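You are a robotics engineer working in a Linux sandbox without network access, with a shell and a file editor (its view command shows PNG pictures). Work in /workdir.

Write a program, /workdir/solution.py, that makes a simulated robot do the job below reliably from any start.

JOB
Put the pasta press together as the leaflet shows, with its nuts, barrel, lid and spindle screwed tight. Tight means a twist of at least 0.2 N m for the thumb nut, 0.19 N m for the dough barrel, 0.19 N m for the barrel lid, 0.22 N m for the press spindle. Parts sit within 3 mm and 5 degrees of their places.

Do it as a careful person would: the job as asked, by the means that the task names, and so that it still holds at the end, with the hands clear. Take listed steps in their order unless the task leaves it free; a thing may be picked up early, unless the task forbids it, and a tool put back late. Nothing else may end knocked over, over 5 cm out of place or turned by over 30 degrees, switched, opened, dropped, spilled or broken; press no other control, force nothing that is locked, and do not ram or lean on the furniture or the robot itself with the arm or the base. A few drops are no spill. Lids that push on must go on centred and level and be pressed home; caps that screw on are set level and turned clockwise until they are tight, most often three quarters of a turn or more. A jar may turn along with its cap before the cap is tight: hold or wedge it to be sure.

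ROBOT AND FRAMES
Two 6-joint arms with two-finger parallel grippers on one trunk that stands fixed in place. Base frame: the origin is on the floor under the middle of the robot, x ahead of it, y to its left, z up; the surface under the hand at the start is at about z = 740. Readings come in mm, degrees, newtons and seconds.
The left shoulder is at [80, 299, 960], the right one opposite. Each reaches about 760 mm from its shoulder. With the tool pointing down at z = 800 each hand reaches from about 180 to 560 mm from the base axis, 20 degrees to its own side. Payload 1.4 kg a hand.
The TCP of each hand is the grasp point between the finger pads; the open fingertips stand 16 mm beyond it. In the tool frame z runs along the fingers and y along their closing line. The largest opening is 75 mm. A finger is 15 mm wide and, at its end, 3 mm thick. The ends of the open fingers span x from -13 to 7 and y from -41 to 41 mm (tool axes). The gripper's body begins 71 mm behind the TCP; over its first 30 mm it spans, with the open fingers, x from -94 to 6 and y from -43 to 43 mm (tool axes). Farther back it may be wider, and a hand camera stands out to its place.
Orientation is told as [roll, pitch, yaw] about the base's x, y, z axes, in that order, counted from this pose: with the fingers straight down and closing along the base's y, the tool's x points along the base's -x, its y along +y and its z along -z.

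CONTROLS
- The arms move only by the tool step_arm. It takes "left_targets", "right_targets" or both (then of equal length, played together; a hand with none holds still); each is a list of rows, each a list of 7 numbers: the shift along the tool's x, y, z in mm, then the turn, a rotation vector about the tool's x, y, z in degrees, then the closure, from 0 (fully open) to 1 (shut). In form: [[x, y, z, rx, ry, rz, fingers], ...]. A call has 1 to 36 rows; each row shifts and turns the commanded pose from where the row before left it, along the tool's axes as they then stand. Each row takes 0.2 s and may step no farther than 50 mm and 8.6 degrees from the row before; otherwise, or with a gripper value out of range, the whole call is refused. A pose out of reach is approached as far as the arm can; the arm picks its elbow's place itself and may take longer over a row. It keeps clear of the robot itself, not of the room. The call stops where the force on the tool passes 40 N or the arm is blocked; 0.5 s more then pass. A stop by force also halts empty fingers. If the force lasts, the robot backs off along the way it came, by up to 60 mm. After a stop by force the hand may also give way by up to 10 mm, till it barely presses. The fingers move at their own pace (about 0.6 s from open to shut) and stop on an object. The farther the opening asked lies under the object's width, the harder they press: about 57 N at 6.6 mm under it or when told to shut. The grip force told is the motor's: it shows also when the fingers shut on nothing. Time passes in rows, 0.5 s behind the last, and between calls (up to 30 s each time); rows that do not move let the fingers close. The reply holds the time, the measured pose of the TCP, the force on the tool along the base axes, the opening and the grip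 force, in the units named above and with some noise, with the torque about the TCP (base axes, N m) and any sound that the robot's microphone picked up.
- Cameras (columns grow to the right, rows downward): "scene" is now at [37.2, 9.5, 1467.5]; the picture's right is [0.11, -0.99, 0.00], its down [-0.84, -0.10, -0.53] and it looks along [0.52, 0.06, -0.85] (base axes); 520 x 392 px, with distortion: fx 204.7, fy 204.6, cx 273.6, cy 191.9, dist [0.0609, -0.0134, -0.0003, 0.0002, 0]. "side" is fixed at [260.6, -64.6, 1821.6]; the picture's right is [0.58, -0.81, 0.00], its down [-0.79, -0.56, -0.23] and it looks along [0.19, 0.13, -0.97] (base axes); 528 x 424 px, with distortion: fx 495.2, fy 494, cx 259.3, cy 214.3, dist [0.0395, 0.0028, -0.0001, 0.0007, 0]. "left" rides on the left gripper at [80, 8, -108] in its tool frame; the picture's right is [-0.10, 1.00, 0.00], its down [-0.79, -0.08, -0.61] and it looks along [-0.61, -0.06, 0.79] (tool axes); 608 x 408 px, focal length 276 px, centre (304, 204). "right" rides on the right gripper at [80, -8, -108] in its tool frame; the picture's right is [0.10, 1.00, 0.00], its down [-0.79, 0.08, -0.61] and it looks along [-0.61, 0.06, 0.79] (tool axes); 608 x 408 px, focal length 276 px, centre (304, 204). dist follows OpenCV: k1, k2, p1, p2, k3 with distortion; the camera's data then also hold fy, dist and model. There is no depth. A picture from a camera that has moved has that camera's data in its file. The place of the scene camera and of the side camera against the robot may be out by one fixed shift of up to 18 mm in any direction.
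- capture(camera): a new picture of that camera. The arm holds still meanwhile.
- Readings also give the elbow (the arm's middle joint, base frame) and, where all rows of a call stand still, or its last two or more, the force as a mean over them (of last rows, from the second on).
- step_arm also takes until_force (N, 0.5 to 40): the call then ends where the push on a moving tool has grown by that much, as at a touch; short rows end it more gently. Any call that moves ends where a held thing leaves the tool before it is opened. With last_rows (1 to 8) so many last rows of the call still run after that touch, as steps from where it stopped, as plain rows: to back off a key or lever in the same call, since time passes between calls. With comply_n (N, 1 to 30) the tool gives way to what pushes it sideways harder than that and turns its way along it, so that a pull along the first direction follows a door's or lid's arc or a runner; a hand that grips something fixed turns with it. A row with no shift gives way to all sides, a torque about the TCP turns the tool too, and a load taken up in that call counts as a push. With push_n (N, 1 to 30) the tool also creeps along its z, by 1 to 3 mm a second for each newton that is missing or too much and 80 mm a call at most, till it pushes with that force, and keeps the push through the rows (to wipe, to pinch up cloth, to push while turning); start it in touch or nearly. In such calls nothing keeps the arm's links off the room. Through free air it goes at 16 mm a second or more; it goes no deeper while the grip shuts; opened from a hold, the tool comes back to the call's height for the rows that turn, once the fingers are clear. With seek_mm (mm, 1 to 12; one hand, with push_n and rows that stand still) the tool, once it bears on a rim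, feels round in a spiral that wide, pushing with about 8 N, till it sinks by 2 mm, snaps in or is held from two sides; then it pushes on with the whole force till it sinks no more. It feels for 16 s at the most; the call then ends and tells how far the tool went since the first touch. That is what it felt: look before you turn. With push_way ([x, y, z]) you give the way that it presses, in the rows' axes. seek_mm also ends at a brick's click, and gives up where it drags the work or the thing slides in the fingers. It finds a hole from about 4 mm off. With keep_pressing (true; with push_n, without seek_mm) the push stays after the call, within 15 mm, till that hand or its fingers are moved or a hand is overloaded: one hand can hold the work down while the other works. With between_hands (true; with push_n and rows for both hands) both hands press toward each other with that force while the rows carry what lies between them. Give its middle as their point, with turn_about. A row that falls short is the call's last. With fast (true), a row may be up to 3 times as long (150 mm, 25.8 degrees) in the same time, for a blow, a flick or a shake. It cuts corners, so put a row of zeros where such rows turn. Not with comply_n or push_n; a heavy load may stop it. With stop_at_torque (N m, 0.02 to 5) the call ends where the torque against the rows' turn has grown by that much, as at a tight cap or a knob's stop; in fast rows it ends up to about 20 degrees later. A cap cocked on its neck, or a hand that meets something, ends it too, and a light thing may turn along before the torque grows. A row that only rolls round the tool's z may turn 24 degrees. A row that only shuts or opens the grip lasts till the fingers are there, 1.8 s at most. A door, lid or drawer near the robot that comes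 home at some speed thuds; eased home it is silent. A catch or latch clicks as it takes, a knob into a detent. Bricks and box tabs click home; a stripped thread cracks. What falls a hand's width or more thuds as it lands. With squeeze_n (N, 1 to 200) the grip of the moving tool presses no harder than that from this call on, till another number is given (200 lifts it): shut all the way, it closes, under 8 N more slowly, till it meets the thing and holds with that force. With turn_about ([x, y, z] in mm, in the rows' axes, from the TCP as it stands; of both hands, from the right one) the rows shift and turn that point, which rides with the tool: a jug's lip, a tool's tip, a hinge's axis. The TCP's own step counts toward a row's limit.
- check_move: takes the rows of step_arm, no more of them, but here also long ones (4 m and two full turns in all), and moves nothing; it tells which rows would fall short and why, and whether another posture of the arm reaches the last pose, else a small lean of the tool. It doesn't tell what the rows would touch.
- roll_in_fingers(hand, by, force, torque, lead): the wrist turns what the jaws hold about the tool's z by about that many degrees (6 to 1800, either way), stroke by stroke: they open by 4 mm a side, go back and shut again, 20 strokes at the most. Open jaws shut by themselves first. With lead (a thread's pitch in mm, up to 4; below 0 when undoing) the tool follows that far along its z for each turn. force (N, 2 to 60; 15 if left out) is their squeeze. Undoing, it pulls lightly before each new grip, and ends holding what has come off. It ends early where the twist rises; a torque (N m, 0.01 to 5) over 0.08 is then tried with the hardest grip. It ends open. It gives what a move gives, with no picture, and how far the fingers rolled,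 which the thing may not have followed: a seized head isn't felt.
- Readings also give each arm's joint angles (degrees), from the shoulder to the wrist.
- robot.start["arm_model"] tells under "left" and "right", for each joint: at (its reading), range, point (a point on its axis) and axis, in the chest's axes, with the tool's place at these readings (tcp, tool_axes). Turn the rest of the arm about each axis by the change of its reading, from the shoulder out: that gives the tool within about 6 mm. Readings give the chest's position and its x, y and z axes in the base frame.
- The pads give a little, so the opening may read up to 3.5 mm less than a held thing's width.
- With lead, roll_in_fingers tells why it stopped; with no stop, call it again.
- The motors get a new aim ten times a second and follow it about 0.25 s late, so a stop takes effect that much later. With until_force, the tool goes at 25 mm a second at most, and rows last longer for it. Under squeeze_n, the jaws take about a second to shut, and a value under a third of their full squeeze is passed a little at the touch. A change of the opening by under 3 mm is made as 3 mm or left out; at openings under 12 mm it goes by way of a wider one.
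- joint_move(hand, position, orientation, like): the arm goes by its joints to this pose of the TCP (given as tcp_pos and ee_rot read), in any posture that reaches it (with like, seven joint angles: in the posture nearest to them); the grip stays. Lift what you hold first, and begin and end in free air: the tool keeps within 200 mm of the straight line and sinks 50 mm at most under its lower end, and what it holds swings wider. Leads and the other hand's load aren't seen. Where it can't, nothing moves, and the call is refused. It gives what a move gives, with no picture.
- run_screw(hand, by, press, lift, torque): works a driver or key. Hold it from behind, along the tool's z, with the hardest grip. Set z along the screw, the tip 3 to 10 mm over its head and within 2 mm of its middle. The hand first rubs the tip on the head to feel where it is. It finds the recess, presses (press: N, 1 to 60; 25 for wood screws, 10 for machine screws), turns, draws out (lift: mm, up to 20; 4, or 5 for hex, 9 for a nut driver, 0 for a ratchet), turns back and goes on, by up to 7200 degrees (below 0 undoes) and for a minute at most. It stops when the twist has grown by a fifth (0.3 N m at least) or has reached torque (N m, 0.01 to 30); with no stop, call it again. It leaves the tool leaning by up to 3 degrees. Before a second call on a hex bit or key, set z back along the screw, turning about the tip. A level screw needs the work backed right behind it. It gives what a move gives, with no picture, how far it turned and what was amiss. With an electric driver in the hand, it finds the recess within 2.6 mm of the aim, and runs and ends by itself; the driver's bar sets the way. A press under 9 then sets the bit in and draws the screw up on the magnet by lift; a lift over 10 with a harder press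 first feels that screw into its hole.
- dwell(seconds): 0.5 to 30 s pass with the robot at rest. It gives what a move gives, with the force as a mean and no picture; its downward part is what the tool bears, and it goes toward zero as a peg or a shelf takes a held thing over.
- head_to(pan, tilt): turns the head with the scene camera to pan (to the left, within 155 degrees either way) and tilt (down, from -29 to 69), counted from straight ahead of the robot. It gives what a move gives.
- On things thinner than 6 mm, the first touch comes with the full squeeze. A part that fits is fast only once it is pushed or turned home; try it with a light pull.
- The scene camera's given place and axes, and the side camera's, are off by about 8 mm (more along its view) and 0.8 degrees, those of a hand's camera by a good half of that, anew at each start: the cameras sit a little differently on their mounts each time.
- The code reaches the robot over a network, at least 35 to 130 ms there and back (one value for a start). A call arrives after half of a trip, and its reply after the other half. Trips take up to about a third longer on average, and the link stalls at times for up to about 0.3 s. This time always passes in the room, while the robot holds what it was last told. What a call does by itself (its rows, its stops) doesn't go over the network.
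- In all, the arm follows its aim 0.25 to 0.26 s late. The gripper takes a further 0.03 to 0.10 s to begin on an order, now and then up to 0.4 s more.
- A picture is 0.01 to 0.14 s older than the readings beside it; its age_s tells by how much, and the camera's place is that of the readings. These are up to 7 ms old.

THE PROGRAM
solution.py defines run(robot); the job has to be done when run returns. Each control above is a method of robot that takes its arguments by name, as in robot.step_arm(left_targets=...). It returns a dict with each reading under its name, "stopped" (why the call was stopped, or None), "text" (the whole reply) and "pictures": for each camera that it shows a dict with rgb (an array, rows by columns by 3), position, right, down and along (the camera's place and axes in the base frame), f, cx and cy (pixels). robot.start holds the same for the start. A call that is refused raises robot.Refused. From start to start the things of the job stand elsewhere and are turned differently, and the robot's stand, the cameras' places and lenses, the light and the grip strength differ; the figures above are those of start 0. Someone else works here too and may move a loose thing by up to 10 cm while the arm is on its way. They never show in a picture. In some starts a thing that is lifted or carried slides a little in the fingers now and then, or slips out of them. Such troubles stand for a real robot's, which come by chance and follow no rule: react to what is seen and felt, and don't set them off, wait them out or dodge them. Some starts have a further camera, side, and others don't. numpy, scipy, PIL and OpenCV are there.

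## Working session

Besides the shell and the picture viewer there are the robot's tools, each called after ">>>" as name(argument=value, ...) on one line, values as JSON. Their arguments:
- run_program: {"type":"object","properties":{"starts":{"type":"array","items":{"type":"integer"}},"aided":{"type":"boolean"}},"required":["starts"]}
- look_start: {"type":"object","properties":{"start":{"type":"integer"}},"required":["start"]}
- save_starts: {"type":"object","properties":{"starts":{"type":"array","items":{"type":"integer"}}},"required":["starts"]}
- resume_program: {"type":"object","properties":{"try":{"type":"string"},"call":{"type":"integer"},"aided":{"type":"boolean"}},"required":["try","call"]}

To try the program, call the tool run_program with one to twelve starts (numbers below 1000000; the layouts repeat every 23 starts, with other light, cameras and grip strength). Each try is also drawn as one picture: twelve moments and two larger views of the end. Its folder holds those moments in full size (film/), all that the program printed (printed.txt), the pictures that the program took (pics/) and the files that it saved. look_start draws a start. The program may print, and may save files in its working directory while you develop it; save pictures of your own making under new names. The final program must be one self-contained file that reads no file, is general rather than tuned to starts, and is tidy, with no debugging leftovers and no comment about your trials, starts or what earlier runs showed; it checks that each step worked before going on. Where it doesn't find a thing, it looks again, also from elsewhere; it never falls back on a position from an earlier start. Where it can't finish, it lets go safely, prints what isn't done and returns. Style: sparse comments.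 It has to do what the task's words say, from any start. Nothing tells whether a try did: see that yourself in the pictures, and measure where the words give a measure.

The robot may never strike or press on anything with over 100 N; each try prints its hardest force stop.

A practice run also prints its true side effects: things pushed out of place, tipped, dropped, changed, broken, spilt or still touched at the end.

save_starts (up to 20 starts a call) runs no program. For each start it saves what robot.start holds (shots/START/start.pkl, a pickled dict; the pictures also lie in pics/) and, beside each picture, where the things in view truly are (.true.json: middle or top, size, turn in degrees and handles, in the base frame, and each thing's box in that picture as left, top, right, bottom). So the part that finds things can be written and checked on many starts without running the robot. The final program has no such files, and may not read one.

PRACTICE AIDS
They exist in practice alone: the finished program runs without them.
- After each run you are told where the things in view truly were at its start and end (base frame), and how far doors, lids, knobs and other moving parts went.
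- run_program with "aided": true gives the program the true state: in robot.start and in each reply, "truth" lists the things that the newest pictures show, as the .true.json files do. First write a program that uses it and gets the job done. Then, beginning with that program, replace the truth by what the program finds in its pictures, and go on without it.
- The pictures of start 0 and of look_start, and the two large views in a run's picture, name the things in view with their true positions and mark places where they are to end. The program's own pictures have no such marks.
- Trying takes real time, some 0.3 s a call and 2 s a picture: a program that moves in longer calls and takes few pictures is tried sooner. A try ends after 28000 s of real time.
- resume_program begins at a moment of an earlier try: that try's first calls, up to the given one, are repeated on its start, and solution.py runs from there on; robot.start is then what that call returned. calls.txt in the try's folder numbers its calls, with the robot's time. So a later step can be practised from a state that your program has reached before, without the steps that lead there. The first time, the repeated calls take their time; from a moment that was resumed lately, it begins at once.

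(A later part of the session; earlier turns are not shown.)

```bash
cd /workdir/dev; ls -la . src exp; wc -l src/*; cat src/a_geometry.py
```

```text
.:
total 156
drwxr-xr-x 4 agent agent 4096 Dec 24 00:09 .
drwxr-xr-x 7 agent agent 4096 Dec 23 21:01 ..
-rw-r--r-- 1 agent agent 2119 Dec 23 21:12 boxpose.py
-rw-r--r-- 1 agent agent  592 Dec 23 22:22 build.py
-rw-r--r-- 1 agent agent 1964 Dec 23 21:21 cal1.py
drwxr-xr-x 2 agent agent 4096 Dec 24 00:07 exp
-rw-r--r-- 1 agent agent  822 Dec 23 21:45 fing.py
-rw-r--r-- 1 agent agent 1425 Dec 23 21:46 fing2.py
-rw-r--r-- 1 agent agent 2712 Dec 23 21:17 geo1.py
-rw-r--r-- 1 agent agent 1986 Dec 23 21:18 geo2.py
-rw-r--r-- 1 agent agent 1190 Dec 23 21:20 geo3.py
-rw-r--r-- 1 agent agent 2342 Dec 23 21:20 geo4.py
-rw-r--r-- 1 agent agent 4993 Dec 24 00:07 harness.py
-rw-r--r-- 1 agent agent  873 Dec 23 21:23 k1.py
-rw-r--r-- 1 agent agent 1789 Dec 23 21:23 k2.py
-rw-r--r-- 1 agent agent 3395 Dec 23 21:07 kin0.py
-rw-r--r-- 1 agent agent 3283 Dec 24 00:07 lib.py
-rw-r--r-- 1 agent agent  664 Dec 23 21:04 mont.py
drwxr-xr-x 2 agent agent 4096 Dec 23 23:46 src
-rw-r--r-- 1 agent agent  163 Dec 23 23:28 sub.py
-rw-r--r-- 1 agent agent  638 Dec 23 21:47 t1.py
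-rw-r--r-- 1 agent agent  262 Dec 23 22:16 t10.py
-rw-r--r-- 1 agent agent  540 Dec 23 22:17 t11.py
-rw-r--r-- 1 agent agent  970 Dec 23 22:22 t12.py
-rw-r--r-- 1 agent agent  613 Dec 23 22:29 t13.py
-rw-r--r-- 1 agent agent  320 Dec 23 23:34 t14.py
-rw-r--r-- 1 agent agent 1239 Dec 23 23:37 t15.py
-rw-r--r-- 1 agent agent  561 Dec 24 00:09 t16.py
-rw-r--r-- 1 agent agent  756 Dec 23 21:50 t2.py
-rw-r--r-- 1 agent agent  474 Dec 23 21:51 t3.py
-rw-r--r-- 1 agent agent 2294 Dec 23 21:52 t4.py
-rw-r--r-- 1 agent agent 1346 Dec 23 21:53 t5.py
-rw-r--r-- 1 agent agent 1591 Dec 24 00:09 t6.py
-rw-r--r-- 1 agent agent  583 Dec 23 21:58 t7.py
-rw-r--r-- 1 agent agent  414 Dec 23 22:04 t8.py
-rw-r--r-- 1 agent agent  584 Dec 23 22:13 t9.py
-rw-r--r-- 1 agent agent 4832 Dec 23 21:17 vis0.py

exp:
total 52
drwxr-xr-x 2 agent agent 4096 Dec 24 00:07 .
drwxr-xr-x 4 agent agent 4096 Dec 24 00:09 ..
-rw-r--r-- 1 agent agent 1564 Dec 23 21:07 e2.py
-rw-r--r-- 1 agent agent 1563 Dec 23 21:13 e3.py
-rw-r--r-- 1 agent agent 4325 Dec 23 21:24 e4.py
-rw-r--r-- 1 agent agent 1246 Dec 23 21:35 e5.py
-rw-r--r-- 1 agent agent 1017 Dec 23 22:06 e6.py
-rw-r--r-- 1 agent agent  258 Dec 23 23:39 x1.py
-rw-r--r-- 1 agent agent 1495 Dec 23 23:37 x2.py
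-rw-r--r-- 1 agent agent 1484 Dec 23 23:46 x3.py
-rw-r--r-- 1 agent agent  404 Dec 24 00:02 x4.py
-rw-r--r-- 1 agent agent  657 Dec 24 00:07 x5.py

src:
total 96
drwxr-xr-x 2 agent agent  4096 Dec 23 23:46 .
drwxr-xr-x 4 agent agent  4096 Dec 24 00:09 ..
-rw-r--r-- 1 agent agent  5217 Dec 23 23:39 a_geometry.py
-rw-r--r-- 1 agent agent  6246 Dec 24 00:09 b_shapes.py
-rw-r--r-- 1 agent agent 16684 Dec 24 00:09 c_vision.py
-rw-r--r-- 1 agent agent  6010 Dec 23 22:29 d_finding.py
-rw-r--r-- 1 agent agent 13062 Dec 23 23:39 e_arm.py
-rw-r--r-- 1 agent agent 10416 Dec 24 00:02 f_plans.py
-rw-r--r-- 1 agent agent  8890 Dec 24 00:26 g_hands.py
-rw-r--r-- 1 agent agent  3943 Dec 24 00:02 h_job.py
  165 src/a_geometry.py
  112 src/b_shapes.py
  322 src/c_vision.py
  125 src/d_finding.py
  263 src/e_arm.py
  198 src/f_plans.py
  200 src/g_hands.py
   80 src/h_job.py
 1465 total
"""Assembles the pasta press with the two arms, guided by the hand cameras. Units: mm, degrees."""
from collections import namedtuple
from functools import cache
from itertools import product

import cv2
import numpy as np
from numpy.linalg import norm
from scipy.spatial.transform import Rotation

TABLE = 740.0
SIDES = {"left": 1, "right": -1}
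UP = np.array([0.0, 0.0, 1.0])


class Setback(Exception):
    """A step did not work."""


# ---------------------------------------------------------------- frames

def turn(vector):
    return cv2.Rodrigues(np.radians(np.asarray(vector, float)))[0]


def turn_of(R):
    return Rotation.from_matrix(R).as_rotvec(degrees=True)


def rx(angle):
    c, s = np.cos(np.radians(angle)), np.sin(np.radians(angle))
    return np.array([[1, 0, 0], [0, c, -s], [0, s, c]])


def ry(angle):
    c, s = np.cos(np.radians(angle)), np.sin(np.radians(angle))
    return np.array([[c, 0, s], [0, 1, 0], [-s, 0, c]])


def rz(angle):
    c, s = np.cos(np.radians(angle)), np.sin(np.radians(angle))
    return np.array([[c, -s, 0], [s, c, 0], [0, 0, 1]])


def frame(R=np.eye(3), p=(0, 0, 0)):
    T = np.eye(4)
    T[:3, :3], T[:3, 3] = R, p
    return T


def shift(*p):
    return frame(p=p)


def nudge(six):
    return frame(turn(six[3:]), six[:3])


def inv(T):
    return frame(T[:3, :3].T, -T[:3, :3].T @ T[:3, 3])


def apply(T, points):
    return np.asarray(points, float) @ T[:3, :3].T + T[:3, 3]


def cross(a, b):
    return np.array([a[1] * b[2] - a[2] * b[1], a[2] * b[0] - a[0] * b[2], a[0] * b[1] - a[1] * b[0]])


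def heading(v):
    return np.degrees(np.arctan2(v[1], v[0]))


def lean(T):
    return np.degrees(np.arccos(np.clip(T[2, 2], -1, 1)))


def wrap(angle, period=360):
    return (angle + period / 2) % period - period / 2


@cache
def circle(radius, count, phase=0):
    a = np.radians(phase + 360 * np.arange(count) / count)
    return radius * np.c_[np.cos(a), np.sin(a)]


# ---------------------------------------------------------------- arm kinematics

DOWN = np.diag([-1.0, 1.0, -1.0])
UPPER, FORE, WRIST, HAND = 264.0, np.array([-60.0, 0, 245]), 74.0, np.array([44.0, 0, 166.3])
BEND = np.degrees(np.arctan2(-FORE[0], FORE[2]))
LOWEST, HIGHEST = np.array([-120, -85, BEND + 12, -86, -86, -116]), np.array([120, 115, 170, 86, 86, 116])


def shoulder(side):
    return np.array([60.0, 300.0 * side, 960.0])


def pointing(yaw, tilt=0):
    """Tool axes with the fingers down, leaning forward by tilt, and turned by yaw."""
    return rz(yaw) @ ry(-tilt) @ DOWN


def links(side, q):
    """The elbow, the two wrist joints and the tool's frame at joint angles q."""
    R = rz(q[0])
    elbow = shoulder(side) + R @ (ry(q[1]) @ [0, 0, UPPER] + [20, 0, 0])
    R = R @ ry(q[1] + q[2])
    first = elbow + R @ FORE
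    R = R @ ry(q[3])
    second = first + R[:, 2] * WRIST
    R = R @ rx(q[4]) @ rz(q[5])
    return elbow, first, second, frame(R, second + R @ HAND)


def forward(side, q):
    return links(side, q)[3]


def inverse(side, T):
    """Joint angles for a tool frame, or None beyond the arm's length."""
    w = T[:3, 3] - T[:3, :3] @ HAND - shoulder(side)
    swing = heading(w)
    M = rz(-swing) @ T[:3, :3]
    pitch = np.degrees(np.arctan2(M[0, 2], M[2, 2])) % 360
    aside = -np.degrees(np.arcsin(np.clip(M[1, 2], -1, 1)))
    roll = heading(((ry(pitch) @ rx(aside)).T @ M)[:, 0])
    out = np.hypot(w[0], w[1]) - 20 - WRIST * np.sin(np.radians(pitch))
    up = w[2] - WRIST * np.cos(np.radians(pitch))
    fore = norm(FORE)
    c = (out ** 2 + up ** 2 - UPPER ** 2 - fore ** 2) / (2 * UPPER * fore)
    if abs(c) > 1:
        return None
    fold = np.arccos(c)
    upper = np.degrees(np.arctan2(out, up) - np.arctan2(fore * np.sin(fold), UPPER + fore * c))
    elbow = np.degrees(fold) + BEND
    return np.array([swing, upper, elbow, pitch - upper - elbow, aside, roll])


def spare(q):
    """How many degrees q keeps from the joint limits."""
    return -99.0 if q is None else min((q - LOWEST).min(), (HIGHEST - q).min())


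# An arm's errors: joint offsets, sag, backlash, shoulder place, camera mount and a local rest.
OFFSET, SAG, PLAY, STAND, MOUNT, REST = (slice(0, 6), slice(6, 9), slice(9, 15), slice(15, 21),
                                         slice(21, 27), slice(27, 33))
ERROR_MEAN = np.r_[np.zeros(6), .5, 1.2, 4, .18, .08, .03, .1, .15, .1, 0, 0, 0, 0, -.5, np.zeros(13)]
ERROR_SPREAD = np.r_[.4, .7, .9, 3, 2, 3, .5, 1.2, 3, .06, .06, .05, .2, .08, .25, 10, 6, 5, .3, .5, .3,
                     4, 4, 4, .35, .35, .35, .6, .6, .5, .13, .13, .13]


def true_tool(side, q, lag, errors, rest=1.0):
    """Where the tool truly is when the joints read q and trail their command by lag."""
    q = q + errors[OFFSET] + errors[PLAY] * np.clip(lag / [.4, 1, 1, 1, .6, 1], -1, 1)
    levers = np.sin(np.radians([q[1], q[1] + q[2] - BEND, q[1] + q[2] + q[3]])) * [.79, .4, .11]
    q[1:4] += errors[SAG] * np.cumsum(levers[::-1])[::-1]
    stand = shift(*shoulder(side)) @ nudge(errors[STAND]) @ shift(*-shoulder(side))
    return stand @ forward(side, q) @ nudge(rest * errors[REST])


def mount(side, errors):
    return frame(rz(90 + 5.6 * side) @ rx(-37.75), [79.9, 7.8 * side, -107.7]) @ nudge(errors[MOUNT])
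```

```bash
cd /workdir/dev; cat src/e_arm.py
```

```text
# ---------------------------------------------------------------- clearance

@cache
def gripper_balls(gap):
    """Balls (x, y, z, radius) in the tool frame that fill the fingers, the gripper's body and the camera."""
    balls = []
    for z in (14.5, 9, 3, -4, -12, -21, -31, -42, -54):
        radius = np.interp(-z, [-15, 16, 53], [1.5, 3.2, 11.5])
        far = np.interp(-z, [-16.5, 2, 48, 64], [-3, -18, -48, -58])
        count = int((8 - far) / max(1.6 * radius, 6)) + 2
        balls += [(x, s * (gap / 2 + radius), z, radius)
                  for x in np.linspace(far + radius, 8 - radius, count) for s in (1, -1)]
    wide = max(gap / 2 + 24, 45) - 16
    balls += [(x, y, z, 17) for x in (-8, -32, -56, -79) for y in np.linspace(-wide, wide, 5) for z in (-80, -98)]
    balls += [(-44, 0, z, 42) for z in (-125, -160)] + [(20, 0, -115, 18), (48, 0, -120, 22), (86, 0, -116, 36)]
    return np.array(balls)


def part_balls(shape, T):
    rims = [np.c_[circle(outer, int(np.clip(outer / 1.5, 6, 24))) + [x, y], np.zeros(int(np.clip(outer / 1.5, 6, 24)))]
            + [0, 0, z] for x, y, _, outer, foot, top in shape.tubes for z in (foot, top)]
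    points = apply(T, np.vstack(rims))
    return np.c_[points, np.zeros(len(points))]


BODY = (-9840, 0, 0, 10000, 0, 861)  # the robot's own stand, as one wide tube


def obstacles(world, but=()):
    """The things that are not held, as upright tubes in the base frame."""
    tubes = [BODY] + world.strangers
    for thing in world.things:
        if thing.known and thing not in but and thing.parent not in (1, -1):
            T = world.pose(thing)
            tubes += [(*apply(T, [x, y, 0])[:2], inner, outer, T[2, 3] + foot, T[2, 3] + top)
                      for x, y, inner, outer, foot, top in thing.shape.tubes]
    return np.array(tubes).reshape(-1, 6)


def clearance(balls, tubes):
    low, high = balls[:, :3].min(0) - 50, balls[:, :3].max(0) + 50
    tubes = tubes[(tubes[:, :2] + tubes[:, 3:4] > low[:2]).all(1) & (tubes[:, :2] - tubes[:, 3:4] < high[:2]).all(1)]
    balls = balls[balls[:, 2] - balls[:, 3] < tubes[:, 5].max(initial=0) + 30]
    if not len(balls):
        return 999.0
    r = norm(balls[:, None, :2] - tubes[:, :2], axis=2)
    across = np.maximum(r - tubes[:, 3], np.where(tubes[:, 2] > 0, tubes[:, 2] - r, -999))
    along = np.maximum(tubes[:, 4] - balls[:, 2:3], balls[:, 2:3] - tubes[:, 5])
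    apart = np.hypot(np.maximum(across, 0), np.maximum(along, 0)) + np.minimum(np.maximum(across, along), 0)
    return (apart - balls[:, 3:]).min()


def between(A, B, share):
    return frame(turn(share * turn_of(B[:3, :3] @ A[:3, :3].T)) @ A[:3, :3], (1 - share) * A[:3, 3] + share * B[:3, 3])


def raised(T, by):
    return shift(0, 0, by) @ T


# ---------------------------------------------------------------- moving an arm

class Arm:
    """Moves one arm in true coordinates and works against its joints' friction."""
    PULSE_GAIN = np.array([.25, .28, .5, .3, .4, .45])

    def __init__(self, rig, name):
        self.rig, self.world, self.name, self.side = rig, rig.world, name, SIDES[name]
        self.trail = np.array([.3, 1.35, 1.0, 1.4, 1.05, 1.15])  # how far a moving joint trails its command
        self.droop = np.array([0, .25, 0, 0, 0, 0])
        self.breakaway = np.array([.9, 1.9, 1.7, 1.5, 1.3, 1.3])  # the pulse that just moves a resting joint
        self.opening, self.held, self.synced = 75.0, None, False
        self.q = self.aim = self.gap = self.force = self.moment = self.squeeze = None

    def read(self, reply):
        R = Rotation.from_euler("xyz", reply[self.name + "_ee_rot"], degrees=True).as_matrix() @ DOWN
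        q = inverse(self.side, frame(R, reply[self.name + "_tcp_pos"]))
        if q is None or q[2] < BEND + 8:
            j = reply[self.name + "_joint angles"]
            q = np.array([-self.side * j[0], j[1], j[3], j[4], self.side * (90 - j[5]), -self.side * j[6]])
        self.q, self.gap, self.squeeze = q, reply[self.name + "_finger_gap"], reply[self.name + "_gripper_force"]
        self.force, self.moment = np.array(reply[self.name + "_force"]), np.array(reply[self.name + "_moment"])
        if self.aim is None:
            self.aim = q

    def tool(self):
        return self.world.tool(self.side, self.q, self.q - self.aim)

    def joints(self, T, lag=np.zeros(6), rounds=3):
        """The readings at which the tool truly is at T; None out of reach."""
        near = T @ inv(self.tool()) @ forward(self.side, self.q)
        for _ in range(rounds):
            q = inverse(self.side, near)
            if q is None:
                return None
            near = near @ inv(self.world.tool(self.side, q, lag)) @ T
        return inverse(self.side, near)

    def balls(self, q, T, gap, load=None):
        elbow, first, second, nominal = links(self.side, q)
        own = gripper_balls(round(gap))
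        limb = [first + k * (elbow - first) for k in (0, .2, .4, .7)] + [second]
        balls = [np.c_[apply(T, own[:, :3]), own[:, 3]], np.c_[apply(T @ inv(nominal), limb), np.full(5, 48)]]
        if load:
            balls.append(part_balls(load.shape, T @ self.world.local(load)))
        return np.vstack(balls)

    def send(self, aims, **options):
        """Plays joint aims, one row each unless they lie too far apart. Returns why it stopped, if it did."""
        rows, at, T = [], self.aim, forward(self.side, self.aim)
        for aim in aims:
            D = inv(T) @ forward(self.side, aim)
            count = int(max(norm(D[:3, 3]) / 44, norm(turn_of(D[:3, :3])) / 7.8, abs(aim - at).max() / 8)) + 1
            for q in np.linspace(at, aim, count + 1)[1:]:
                D, T = inv(T) @ forward(self.side, q), forward(self.side, q)
                rows.append([*map(float, D[:3, 3]), *map(float, turn_of(D[:3, :3])), 1 - self.opening / 75])
            at = aim
        self.aim = at
        for i in range(0, len(rows), 36):
            reply = self.rig.call("step_arm", **{self.name + "_targets": rows[i:i + 36]}, **options)
            stopped = reply["stopped"] or ("out of reach" in reply["text"] and "out of reach")
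            if stopped:
                TRACE("send stopped", stopped, [line for line in reply["text"].splitlines() if "reach" in line])
                self.aim, self.synced = self.q - self.droop, False
                return stopped
        return None

    def sync(self):
        """Makes the commanded pose known again; only in free air."""
        T = forward(self.side, np.clip(self.q, LOWEST, HIGHEST))
        angles = Rotation.from_matrix(T[:3, :3] @ DOWN).as_euler("xyz", degrees=True)
        self.rig.call("joint_move", hand=self.name, position=T[:3, 3].tolist(), orientation=angles.tolist())
        self.aim, self.synced = inverse(self.side, T), True

    def follow(self, path, **options):
        """Goes through joint readings, each joint led by as much as it trails."""
        aims, at, ways = [], self.q, np.zeros(6)
        for q in path:
            ways = np.where(abs(q - at) > .04, np.sign(q - at), ways)
            aims.append(np.clip(q + ways * self.trail - self.droop, LOWEST - [2, 2, 5, 2, 2, 2], HIGHEST + 2))
            at = q
        return self.send(aims + aims[-1:], **options)

    def line(self, start, goal, step):
        D = inv(start) @ goal
        count = int(max(norm(D[:3, 3]) / step, norm(turn_of(D[:3, :3])) / 7)) + 1
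        path = [self.joints(between(start, goal, k / count), rounds=2) for k in range(1, count + 1)]
        if min(map(spare, path)) < -2:
            raise Setback("the way is out of reach")
        return path

    def glide(self, goal, step=15, **options):
        stopped = self.follow(self.line(self.tool(), goal, step), **options)
        if stopped and not options:
            raise Setback(f"the {self.name} arm was stopped: {stopped}")
        return stopped

    def near(self, T):
        """Joint readings for T or, out of reach, for a pose drawn in and leaning forward."""
        out = rz(heading(T[:3, 3] - shoulder(self.side)))
        for k in range(25):
            q = self.joints(frame(out @ ry(-2 * k) @ out.T @ T[:3, :3], T[:3, 3] - 4 * k * out[:, 0]), rounds=2)
            if spare(q) > 0:
                return q
        raise Setback("no posture comes near the goal")

    def travel(self, goal):
        """Goes up, across and down to the goal, clear of all that is known."""
        def column(T, top):
            count = int(np.ceil((top - T[2, 3]) / 30))
            return [self.near(raised(T, by)) for by in np.linspace(0, top - T[2, 3], count + 1)]

        start, tubes, best = self.tool(), obstacles(self.world), None
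        for rise in (0, 25, 50, 80, 110, 145, 180, 220):
            top = min(max(start[2, 3], goal[2, 3]) + rise, 1060)
            up, down = column(start, max(top, start[2, 3])), column(goal, max(top, goal[2, 3]))[::-1]
            way = norm(forward(self.side, up[-1])[:3, 3] - forward(self.side, down[0])[:3, 3])
            count = int(max(way / 14, abs(up[-1] - down[0]).max() / 4)) + 1
            room = min(clearance(self.balls(q, self.world.tool(self.side, q, np.zeros(6)),
                                            max(self.gap, self.opening), self.held), tubes)
                       for q in np.linspace(up[-1], down[0], count + 1))
            if best is None or room > best[0]:
                best = room, up[1:] + list(np.linspace(up[-1], down[0], count // 3 + 2)[1:]) + down[1:]
            if room > 20 or (room > 3 and way < 15 and count < 3):
                break
        stopped = self.follow(best[1])
        if stopped:
            raise Setback(f"the {self.name} arm was stopped: {stopped}")
        if not self.synced:
            self.sync()

    def rates(self, point):
        """How a point on the tool and the tool's axes move with each joint."""
        T = forward(self.side, self.q)
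        moved = [forward(self.side, self.q + .1 * unit) for unit in np.eye(6)]
        return np.array([np.r_[apply(M, point) - apply(T, point), turn_of(M[:3, :3] @ T[:3, :3].T)] for M in moved]).T * 10

    def pulse(self, change):
        """Moves joints by a fraction of a degree with a one-row pulse, and leaves them at rest."""
        before, wanted = self.q, abs(change) > .05
        size = np.sign(change) * wanted * (self.breakaway + np.minimum(abs(change) / self.PULSE_GAIN, 3))
        if self.send([before - self.droop + size, before - self.droop + change * wanted]):
            raise Setback(f"the {self.name} arm was stopped")
        excess = ((self.q - before) * np.sign(change) - abs(change)) / self.PULSE_GAIN
        self.breakaway = np.clip(self.breakaway - .3 * wanted * np.clip(excess, -1, 1), .6, 2.8)

    def settle(self, goal, point=(0, 0, 0), across=1.0, along=1.5, twist=3.0, tries=7, dip=0):
        """Brings a point on the tool to where it is with the tool at goal, or so that a dip will."""
        limits = np.array([across, across, along, 1.2, 1.2, twist])
        for _ in range(tries):
            T, J = self.tool(), self.rates(point)
            error = np.r_[apply(goal, point) - apply(T, point), turn_of(goal[:3, :3] @ T[:3, :3].T)]
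            if dip:
                error[:2] -= J[:2, 1] * error[2] / J[2, 1]
                error[2:] -= J[2:, 1] * -dip / J[2, 1]
            TRACE("settle", error)
            if max(norm(error[:2]) / across, *(abs(error[2:]) / limits[2:])) < 1:
                return True
            weighted, effort = J / limits[:, None], np.diag([3, 1.5, 1.8, .8, .5, .5]) ** 2
            change = np.linalg.solve(weighted.T @ weighted + effort / max(1, norm(error / limits) / 3) ** 2,
                                     weighted.T @ (error / limits))
            if abs(change).max() > 1.2:
                self.follow([self.q + change])
            else:
                self.pulse(change)
        return False

    def dip(self, depth):
        """Lowers the tool by the shoulder joint alone; the other joints rest in their friction."""
        change = np.eye(6)[1] * -depth / self.rates((0, 0, 0))[2, 1]
        return self.follow(np.linspace(self.q, self.q + change, int(abs(depth) / 3) + 2)[1:])

    def relax(self):
        """Takes the command back to where the arm stands."""
        if self.synced:
            self.send([self.q - self.droop] * 2)
        else:
            self.sync()

    def grip(self, opening, **options):
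        self.opening = opening
        self.send([self.aim], **options)

    def look(self):
        shot = self.rig.call("capture", camera=self.name)["pictures"][self.name]
        return Picture(shot, self.side, self.q, self.q - self.aim, self.gap)


class Rig:
    def __init__(self, robot):
        self.robot, self.world = robot, World()
        self.arms = [Arm(self, name) for name in SIDES]
        for arm in self.arms:
            arm.read(robot.start)

    def call(self, control, **arguments):
        reply = getattr(self.robot, control)(**arguments)
        if "left_tcp_pos" in reply:
            for arm in self.arms:
                arm.read(reply)
        return reply
```

```bash
cd /workdir/dev; cat src/f_plans.py
```

```text
# ---------------------------------------------------------------- planning

PINCH = np.array([-1.0, 0, 7])  # the middle of the pads' ends, in the tool frame

# For each part: the height at which it is pinched, its width there, the opening to come with, and the heights
# of its foot over the table where it meets its place and where it sits.
Part = namedtuple("Part", "pinch width opening mouth seat entry guided")
PARTS = dict(base=Part(48, 8, 34, 0, 0, 0, 0), dish=Part(20, 3.6, 22, 15, 12, 1, 3), leg=Part(48, 21.8, 44, 95, 12, 3.5, 83),
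             plate=Part(18, 51, 72, 95, 72, 3.5, 23), nut=Part(13, 26.6, 48, 95, 78, 1.5, 0),
             die=Part(19.5, 43, 64, 90, 77, 3.5, 8), barrel=Part(58, 57.6, 75, 90, 78, 1.5, 0),
             piston=Part(37, 14, 36, 155, 96, 3.5, 38), lid=Part(13, 58, 75, 155, 146, 1.5, 0),
             spindle=Part(46, 24, 46, 167, 138, 1.5, 0))
SCREWED = ("nut", "barrel", "lid", "spindle")

# wall tells on which side of the fingers the middle of the dish lies.
Grip = namedtuple("Grip", "yaw tilt wall")
Move = namedtuple("Move", "cost arm take put target")


def grip_frame(kind, foot, grip):
    """The tool's frame when it pinches an upright part."""
    R, point = pointing(grip.yaw, grip.tilt), foot + PARTS[kind].pinch * UP
    if grip.wall:
        R, point = R @ rx(-11 * grip.wall), point - 46.9 * grip.wall * R[:, 1]
    return frame(R, point - R @ PINCH)


def backed(T, by):
    return T @ shift(0, 0, -by)


def ease(arm, frames, gap, tubes):
    """The cost of standing at these tool frames, from the posture and the room left; inf if it cannot be."""
    cost, room = 0, 99
    for T in frames:
        q = arm.joints(T, rounds=1)
        if spare(q) < 1:
            return np.inf
        balls = arm.balls(q, T, gap)
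        room = min(room, clearance(balls, tubes), 3 * (balls[:, 2] - balls[:, 3] - TABLE).min() + 5)
        cost = max(cost, 1 - ramp(spare(q), 0, 14) + (q[5] / 150) ** 2 + (q[4] / 50) ** 2)
    return cost + 4 * (1 - ramp(room, 0, 14)) ** 2 if room > 1 else np.inf


def yaws_at(arm, point):
    return heading(point - shoulder(arm.side)) + np.arange(-96, 97, 12)


def plan_move(arm, thing, targets, tilts):
    """The best way for an arm to take a thing and to set it at one of the target frames."""
    world, kind, part = arm.world, thing.kind, PARTS[thing.kind]
    T, tubes, best = world.pose(thing), obstacles(world, [thing]), Move(np.inf, arm, None, None, None)
    handle = obstacles(world, [t for t in world.things if t is not thing])[-4:] if kind == "spindle" else tubes[:0]

    def take_cost(grip):
        G = grip_frame(kind, T[:3, 3], grip)
        askew = abs(wrap(grip.yaw - heading(T[:, 0]), 180)) / 25 if len(handle) else 0
        return askew ** 2 + ease(arm, [G, backed(G, 25), backed(G, 55)], part.opening, np.vstack([tubes, handle]))

    def put_cost(grip, target):
        fitted = target[2, 3] > TABLE + 1
        top = part.mouth - part.seat if fitted else 0
        G = grip_frame(kind, target[:3, 3] + UP * (top - min(top, 9)), grip)
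        return ease(arm, [G, raised(G, 20), backed(G, 35)], part.width + 10, tubes)

    for tilt, wall in ((t, w) for t in tilts for w in ((1, -1) if kind == "dish" else (0,))):
        takes = [(take_cost(g), g) for g in (Grip(yaw, tilt, wall) for yaw in yaws_at(arm, T[:3, 3]))]
        takes = sorted((cost + (abs(tilt - 10) / 28) ** 2, g) for cost, g in takes if cost < best.cost)
        for target in targets if takes else ():
            if kind == "plate":
                turned = heading(target[:, 0]) - heading(T[:, 0])
                pairs = [(cost, g, g._replace(yaw=g.yaw + turned + k)) for cost, g in takes for k in (0, 120, 240)]
            else:
                pairs = [(*takes[0], Grip(yaw, tilt, wall)) for yaw in yaws_at(arm, target[:3, 3])]
            for cost, take, put in pairs:
                if cost < best.cost and (cost := cost + put_cost(put, target)) < best.cost:
                    best = Move(cost, arm, take, put, target)
    return best


def trail(middle, rod, goal):
    """The ways of a rod and of the base's middle when that rod is pulled straight till the middle is at goal."""
    end = rod + goal - middle
    for _ in range(4):
        rods, tail, middles = np.linspace(rod, end, 13), rod + (middle - rod) * 1.9, []
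        for p in rods:
            tail = p + (tail - p) * norm(middle - rod) * 1.9 / norm(tail - p)
            middles.append(p + (tail - p) / 1.9)
        end = end + goal - middles[-1]
    return rods, np.array(middles)


def map_cells():
    return MAP_CORNER + CELL * np.dstack(np.mgrid[:MAP_SIZE[0], :MAP_SIZE[1]])


def cell_of(xy):
    return tuple(np.clip(np.round((xy - MAP_CORNER) / CELL).astype(int), 0, np.subtract(MAP_SIZE, 1)).T)


def free_table(world, pics):
    """For each cell of the map, how far the table round it bears nothing but known things."""
    wood = sum(pic.from_above(np.uint8(pic.colour("wood") > 128) * pic.clear, TABLE) for pic in pics)
    seen = sum(pic.from_above(pic.clear, TABLE) for pic in pics)
    free, cells = wood > np.maximum(.25 * seen, .5), map_cells()
    for thing in world.things:
        if thing.known:
            free |= norm(cells - world.pose(thing)[:2, 3], axis=2) < thing.shape.radius + 10 + .4 * thing.shape.height
    free = cv2.morphologyEx(np.uint8(free), cv2.MORPH_CLOSE, np.ones((5, 5)))
    taken = (free == 0) & (seen > .5) & (cells[..., 0] > 260)
    world.strangers = [(*xy, 0, 8, TABLE, TABLE + 50) for xy in cells[::6, ::6][
        (taken & (cv2.dilate(free, np.ones((13, 13))) > 0))[::6, ::6]]]
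    return CELL * cv2.distanceTransform(np.pad(free, 1), cv2.DIST_L2, 5)[1:-1, 1:-1]


def reach(side, xy):
    return norm(xy - shoulder(side)[:2], axis=-1)


def loose_things(world):
    return [t for t in world.things if t.known and t.parent is None and t.kind != "base"]


def gaps_to(world, thing, points):
    """How far each point of the table lies from a thing's outline."""
    T = world.pose(thing)
    return np.min([norm(points - apply(T, [x, y, 0])[:2], axis=-1) - r for x, y, _, r, _, _ in thing.shape.tubes], 0)


def corridor(world, site):
    """Where the base's middle may pass on its way to the site."""
    B = world.pose(world.one("base"))
    rod = max(apply(B, np.c_[RODS, np.zeros(3)])[:, :2], key=lambda p: (p - B[:2, 3]) @ (site - B[:2, 3]))
    return np.vstack([np.linspace(B[:2, 3], site, 13), trail(B[:2, 3], rod, site)[1]])


def in_the_way(world, way, margin=14, margin_at_end=24):
    def blocks(gaps):
        return gaps.min() < min(DISC.radius + margin, gaps[0] - 2) or gaps[-1] < DISC.radius + margin_at_end
    return [t for t in loose_things(world) if blocks(gaps_to(world, t, way))]


def plan_site(world, free):
    """Where to bring the base so that both arms can work over it with the fingers straight down."""
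    middle, spindle = (world.pose(world.one(kind))[:2, 3] for kind in ("base", "spindle"))

    def cost(site):
        way, far = corridor(world, site), [reach(side, site) for side in (1, -1)]
        if free[cell_of(way)].min() < min(DISC.radius + 10, free[cell_of(middle)] - 3):
            return np.inf
        last = min(max(reach(side, site) - 368, 0) / 5 + max(reach(side, spindle) - 620, 0) / 20
                   + ramp(reach(side, spindle), 465, 480) for side in (1, -1))
        return (sum(dict(holder=50, spindle=6).get(t.kind, 1) for t in in_the_way(world, way)) + last
                + min(max(max(far) - 405, 0) / 12, 8) + norm(site - middle) / 150)

    sites = np.mgrid[290:440:10, -300:301:10].reshape(2, -1).T.astype(float)
    return min((site for site in sites if 320 < min(reach(1, site), reach(-1, site)) < 380), key=cost)


def spare_spots(world, free, thing, sides, way=None):
    """Bare spots on the table for a thing, the best first; the arms on these sides are to reach them."""
    spots = np.mgrid[200:620:15, -620:540:15].reshape(2, -1).T.astype(float)
    room = np.min([free[cell_of(spots)] + 10] + [gaps_to(world, t, spots) for t in world.things
                                                 if t.known and t.parent is None and t is not thing], 0)
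    press = world.pose(world.one("base"))[None, :2, 3] if way is None else way
    room = np.minimum(room, norm(spots[:, None] - press, axis=2).min(1) - DISC.radius - 25) - thing.shape.radius
    cost = 5 * (1 - ramp(room, 10, 65)) ** 2 + norm(spots - world.pose(thing)[:2, 3], axis=1) / 400
    cost += sum(np.maximum(abs(reach(side, spots) - 370) - 60, 0) / 35 for side in sides)
    return [spots[i] for i in np.argsort(cost) if room[i] > 20]


def plan_haul(arms, site):
    """The best next pull at one of the base's rods: (cost, arm, grip, the rod's way)."""
    world = arms[0].world
    base = world.one("base")
    B, tubes, best = world.pose(base), obstacles(world, [base]), (np.inf, None, None, None)
    middle, rods = B[:2, 3], apply(B, np.c_[RODS, np.zeros(3)])
    left = norm(site - middle)
    lead = np.r_[(site - middle) * 60 / left, 0]  # the soft arm is commanded this far ahead
    for short, (i, rod) in product([k for k in (0, 15, 30, 50, 80, 120, 170) if k < .7 * left], enumerate(rods)):
        if (rod[:2] - middle) @ (site - middle) < 15 * left and left - short > 70:
            continue
        way, middles = trail(middle, rod[:2], site + (middle - site) * short / left)
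        if in_the_way(world, middles, 6, 6) or abs(norm(middles[-1] - site) - short) > 5:
            continue
        way, swerve = np.c_[way, np.full(len(way), rod[2])], norm(middles - np.linspace(*middles[[0, -1]], 13), axis=1).max()
        others = np.vstack([tubes] + [[*p[:2], 0, 4, TABLE, TABLE + 95] for p in np.delete(rods, i, 0)])
        for arm, tilt, aside in product(arms, (5, 15, 25, 33, 40), range(-45, 46, 15)):
            grip = Grip(heading(way[6] - shoulder(arm.side)) + aside, tilt, 0)
            G, cost = grip_frame("base", rod, grip), (short > 0) + short / 80 + (tilt / 40) ** 2 + swerve / 20
            for frames, gap, near in (([G, backed(G, 30), backed(G, 60)], 34, others),
                                      ([grip_frame("base", p, grip) for p in way[3::3]], 30, tubes),
                                      ([grip_frame("base", way[-1] + lead, grip)], 8, np.array([BODY]))):
                cost += ease(arm, frames, gap, near) if cost < best[0] else 0
            best = min(best, (cost, arm, grip, way), key=lambda plan: plan[0])
    return best
```

```bash
cd /workdir/dev; cat src/g_hands.py src/h_job.py
```

```text
# ---------------------------------------------------------------- taking and putting

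# Poses from which the left hand looks over the table: x, y, z, yaw, tilt. The right hand mirrors them.
SURVEY = [(290, 380, 1000, 5, 0), (400, 400, 980, -70, 12), (440, 400, 990, 15, 12), (530, 280, 990, 0, 28),
          (470, 110, 990, -10, 24), (400, 120, 970, 45, 10), (270, 170, 1000, 10, 0), (330, 150, 1000, -35, 0),
          (280, 110, 990, -80, 0)]
PARK = (230, 500, 1000, 45, 0)


def station(side, x, y, z, yaw, tilt):
    return frame(pointing(side * yaw, tilt), [x, side * y, z])


def levelled(T):
    return frame(rz(heading(T[:, 0])), T[:3, 3])


class Hands(Rig):
    def __init__(self, robot):
        super().__init__(robot)
        self.free = self.active = None

    def look(self, arm):
        pic = arm.look()
        self.world.observe(pic)
        SHOW(self, pic)
        return pic

    def use(self, arm):
        if self.active not in (None, arm):
            self.active.travel(station(self.active.side, *PARK))
        self.active = arm

    def survey(self):
        pics = []
        for arm in self.arms:
            arm.sync()
            arm.follow([inverse(arm.side, station(arm.side, *PARK))])
        for arm in self.arms:
            for pose in SURVEY + [PARK]:
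                arm.follow([inverse(arm.side, station(arm.side, *pose))])
                pics.append(arm.look())
        calibrate(self.world, pics)
        self.free = free_table(self.world, pics)

    def sight(self, arm, thing, spread=0):
        """Looks at a thing from where the arm stands."""
        self.world.loosen(thing, [spread, spread, 0, 0, 0, spread * (thing.shape.period > 0)])
        self.look(arm)
        if (thing.match or 0) < .5:
            raise Setback(f"the {thing.kind} is not where it was")

    def come_to(self, arm, thing, grip, foot):
        """Brings the open fingers round a thing."""
        def goal():
            return grip_frame(thing.kind, apply(self.world.pose(thing), foot), grip)

        self.use(arm)
        arm.opening = PARTS[thing.kind].opening
        arm.travel(backed(goal(), 55))
        self.sight(arm, thing, 2)
        arm.glide(backed(goal(), 28))
        self.sight(arm, thing)
        arm.settle(backed(goal(), 28), PINCH, across=2.5, along=4, twist=4)
        arm.glide(goal(), step=8)
        arm.settle(goal(), PINCH, across=1.5, along=2, twist=4)
        self.sight(arm, thing)
        arm.settle(goal(), PINCH, across=1.2, along=1.5, twist=4)

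    def take(self, arm, thing, grip):
        world, part = self.world, PARTS[thing.kind]
        self.come_to(arm, thing, grip, (0, 0, 0))
        L = inv(arm.tool()) @ world.pose(thing)
        TRACE("take", thing.kind, "pinch at", apply(L, [0, 0, part.pinch]), "lean", turn_of(L[:3, :3] @ (inv(grip_frame(thing.kind, UP, grip)) @ levelled(world.pose(thing)))[:3, :3].T))
        arm.grip(0)
        TRACE("gap", arm.gap, arm.squeeze)
        if not part.width - 4.5 < arm.gap < part.width + 3 or arm.gap < 1:
            raise Setback(f"the {thing.kind} is not between the fingers")
        spot = part.pinch * UP - 46.9 * grip.wall * inv(L)[:3, 1] * [1, 1, 0]
        L = shift(0, -apply(L, spot)[1], 0) @ L
        world.place(thing, L, [2, 1, 1.5, 3, 2, 2] if grip.wall else [.7, .6, .5, 1.5, 1.2, 1.5], arm.side)
        arm.held = thing
        arm.follow([arm.near(raised(arm.tool(), by)) for by in (8, 20, 35)])
        self.check_hold(arm)

    def check_hold(self, arm):
        thing = arm.held
        if arm.gap < max(PARTS[thing.kind].width - 5, 1):
            raise Setback(f"the {thing.kind} slipped out")
        self.look(arm)
        TRACE("held", thing.match, self.world.local(thing)[:3, 3], np.sqrt(self.world.P.diagonal()[thing.slot]))

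    def carrying(self, arm, target, put):
        """The tool's frame that has the held thing upright at the target."""
        thing = arm.held
        L = self.world.local(thing)
        if thing.kind != "plate":
            target = frame(levelled(grip_frame(thing.kind, UP, put) @ L)[:3, :3], target[:3, 3])
        else:
            yaw = heading((grip_frame(thing.kind, UP, put) @ L)[:, 0])
            target = frame(rz(yaw + wrap(heading(target[:, 0]) - yaw, 120)), target[:3, 3])
        return target @ inv(L)

    def let_go(self, arm, extra=16):
        """Opens the fingers; returns the thing's last frame."""
        thing = arm.held
        T = arm.tool() @ self.world.local(thing)
        arm.relax()
        arm.grip(min(PARTS[thing.kind].width + extra, 75))
        arm.held = None
        self.world.stand(thing, T[:2, 3], heading(T[:, 0]), 1.5)
        return T

    def withdraw(self, arm, by=50):
        start = arm.tool()
        arm.follow([arm.near(backed(raised(start, .3 * k), k)) for k in np.linspace(0, by, int(by / 12) + 1)[1:]])

    def set_down(self, move, thing):
        arm = move.arm
        arm.travel(raised(self.carrying(arm, move.target, move.put), 25))
        self.check_hold(arm)
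        arm.glide(raised(self.carrying(arm, move.target, move.put), 5), step=8)
        arm.settle(raised(self.carrying(arm, move.target, move.put), 5), self.world.local(thing)[:3, 3], across=6, along=3, twist=15)
        arm.dip((arm.tool() @ self.world.local(thing))[2, 3] - TABLE + 2)
        TRACE("set down", (arm.tool() @ self.world.local(thing))[:3, 3], lean(arm.tool() @ self.world.local(thing)))
        self.let_go(arm)
        self.withdraw(arm)
        self.sight(arm, thing)

    def set_aside(self, thing, sides, way=None):
        """Moves a thing to a bare spot that the arms on these sides reach."""
        moves = []
        for arm in self.arms:
            if reach(arm.side, self.world.pose(thing)[:2, 3]) < 760:
                spots = spare_spots(self.world, self.free, thing, {arm.side, *sides}, way)
                for rank, spot in enumerate(spots[:12:4]):
                    move = plan_move(arm, thing, [standing(spot, heading(self.world.pose(thing)[:, 0]))], (0, 10, 20, 30, 40))
                    far = sum(max(reach(side, spot) - 440, 0) / 30 for side in sides)
                    moves.append(move._replace(cost=move.cost + far + .2 * rank))
                    if move.cost < 2:
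                        break
        move = min(moves, key=lambda m: m.cost)
        TRACE("aside", thing.kind, move.cost, move.arm.name, move.take, move.put, None if move.target is None else move.target[:2, 3])
        if move.cost == np.inf:
            raise Setback(f"there is no way to move the {thing.kind}")
        self.take(move.arm, thing, move.take)
        self.set_down(move, thing)

    def haul(self, site):
        """Pulls the base toward the site by one of its rods."""
        world, base = self.world, self.world.one("base")
        cost, arm, grip, way = plan_haul(self.arms, site)
        if cost == np.inf:
            raise Setback("no rod of the base can be reached")
        TRACE("haul", cost, arm.name, grip, way[0], way[-1])
        foot = apply(inv(world.pose(base)), way[0])
        self.come_to(arm, base, grip, foot)
        arm.grip(0)
        if not 3 < arm.gap < 10:
            raise Setback("the rod is not between the fingers")
        goal, start = grip_frame("base", way[-1], grip), arm.tool()
        lag = np.zeros(6)
        for q in arm.line(start, goal, 18) + [arm.joints(goal)] * 4:
            if (goal - arm.tool())[:2, 3] @ (goal - start)[:2, 3] < 5 * norm((goal - start)[:2, 3]):
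                break
            if arm.send(np.linspace(arm.aim, q + lag, 4)[1:]):
                break
            lag = np.clip(arm.aim - arm.q, -12, 12)
        TRACE("hauled", arm.tool()[:3, 3], goal[:3, 3], lag, arm.force)
        arm.relax()
        B, end = world.pose(base), apply(arm.tool(), PINCH)[:2]
        arm.grip(30)
        self.withdraw(arm, 65)
        pic = arm.look()
        pic.prepare(*world.cameras(pic, world.x))
        world.place(base, B, np.zeros(6))
        turns = [(verdict(world, [(pic, {})], base.shape, end - (rz(yaw) @ foot)[:2], yaw, 2))
                 for yaw in heading(B[:, 0]) + np.arange(-80, 81, 2)]
        score, xy, yaw = max(turns, key=lambda v: v[0])
        TRACE("base now", score, xy, yaw)
        world.stand(base, xy, yaw, 2, 2)
        world.observe(pic)
        self.sight(arm, base)

    def bring_base(self):
        world = self.world
        site = plan_site(world, self.free)
        TRACE("site", site, [t.kind for t in in_the_way(world, corridor(world, site))])
        for _ in range(14):
            if norm(world.pose(world.one("base"))[:2, 3] - site) < 12:
                return
            way = corridor(world, site)
            blockers = in_the_way(world, way)
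            if blockers:
                self.set_aside(min(blockers, key=lambda t: world.pose(t)[0, 3]), (), way)
            else:
                self.haul(site)
            CHECKPOINT(self, "bring_base")


# ---------------------------------------------------------------- the job

class Job(Hands):
    def seat(self, kind, rod):
        """The frame of a part that is in its place."""
        world = self.world
        T = world.pose(world.one("base")) @ shift(*(RODS[rod] if kind in ("leg", "nut") else (0, 0)), PARTS[kind].seat)
        under = dict(die="plate", barrel="plate", piston="barrel", lid="barrel", spindle="lid").get(kind)
        if under:
            T[:2, 3] = world.pose(world.one(under))[:2, 3]
        return T

    def plan(self, thing, rod, tilts):
        return min((plan_move(arm, thing, [self.seat(thing.kind, rod)], tilts) for arm in self.arms), key=lambda m: m.cost)

    def over(self, move, rod, height):
        """The tool's frame that has the held part's foot at a height over the mouth of its place."""
        part = PARTS[move.arm.held.kind]
        return self.carrying(move.arm, raised(self.seat(move.arm.held.kind, rod), part.mouth - part.seat + height), move.put)

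    def foot(self, arm, rod):
        """Where the held part's foot is, seen from the mouth of its place."""
        kind = arm.held.kind
        return (arm.tool() @ self.world.local(arm.held))[:3, 3] - self.seat(kind, rod)[:3, 3] - UP * (PARTS[kind].mouth - PARTS[kind].seat)

    def fix(self, thing, rod, yaw):
        base = self.world.one("base")
        T = inv(self.world.pose(base)) @ frame(rz(yaw), self.seat(thing.kind, rod)[:3, 3])
        self.world.place(thing, T, [.4, .4, .5, .2, .2, 3 * (thing.shape.period > 0)], base)

    def enter(self, move, rod):
        """Lowers the held part into the mouth of its place; if it lands on the rim, tries round about."""
        arm, thing = move.arm, move.arm.held
        part = PARTS[thing.kind]
        arm.travel(self.over(move, rod, 22))
        self.world.loosen(self.world.one("base"), [.5, .5, 0, 0, 0, .3])
        self.check_hold(arm)
        for offset in [(0, 0), (0, 0), *circle(2.5, 6)]:
            arm.glide(self.over(move, rod, 6), step=8)
            for _ in range(2):
                self.check_hold(arm)
                arm.settle(shift(*offset, 0) @ self.over(move, rod, 0), self.world.local(thing)[:3, 3], across=.9,
                           along=2.5, twist=.7 if thing.kind == "plate" else 12, dip=5)
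            before = self.foot(arm, rod)
            arm.dip(before[2] + 8)
            TRACE("peck", thing.kind, before, self.foot(arm, rod), "lean", lean(arm.tool() @ self.world.local(thing)), arm.aim - arm.q)
            if self.foot(arm, rod)[2] < -part.entry:
                return
        raise Setback(f"the {thing.kind} does not go in")

    def slide_home(self, move, rod):
        arm, thing = move.arm, move.arm.held
        part = PARTS[thing.kind]
        while (depth := -self.foot(arm, rod)[2]) < part.guided - 3:
            arm.glide(self.over(move, rod, -min(depth + 20, part.guided)), step=7)
            TRACE("slide", self.foot(arm, rod), arm.aim - arm.q)
            if -self.foot(arm, rod)[2] < depth + 2:
                break
        if part.guided == part.mouth - part.seat:
            arm.dip(self.foot(arm, rod)[2] + part.guided + 3)
            TRACE("home", self.foot(arm, rod), arm.aim - arm.q)

    def put_in(self, thing, rod):
        move = self.plan(thing, rod, (0, 10, 20, 30, 40))
        TRACE("PUT IN", thing.kind, rod, move.cost, move.arm.name, move.take, move.put)
        if move.cost == np.inf:
            raise Setback(f"no way for the {thing.kind}")
        arm = move.arm
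        self.take(arm, thing, move.take)
        self.enter(move, rod)
        self.slide_home(move, rod)
        T = self.let_go(arm)
        self.fix(thing, rod, heading(T[:, 0]))
        self.withdraw(arm)
        self.look(arm)
        TRACE("FITTED", thing.kind, thing.match, self.world.local(thing)[:3, 3], lean(self.world.local(thing)))
        TRACE("   truth", TRUTH(thing.kind), TRUTH("base"))
        thing.fitted = True
```

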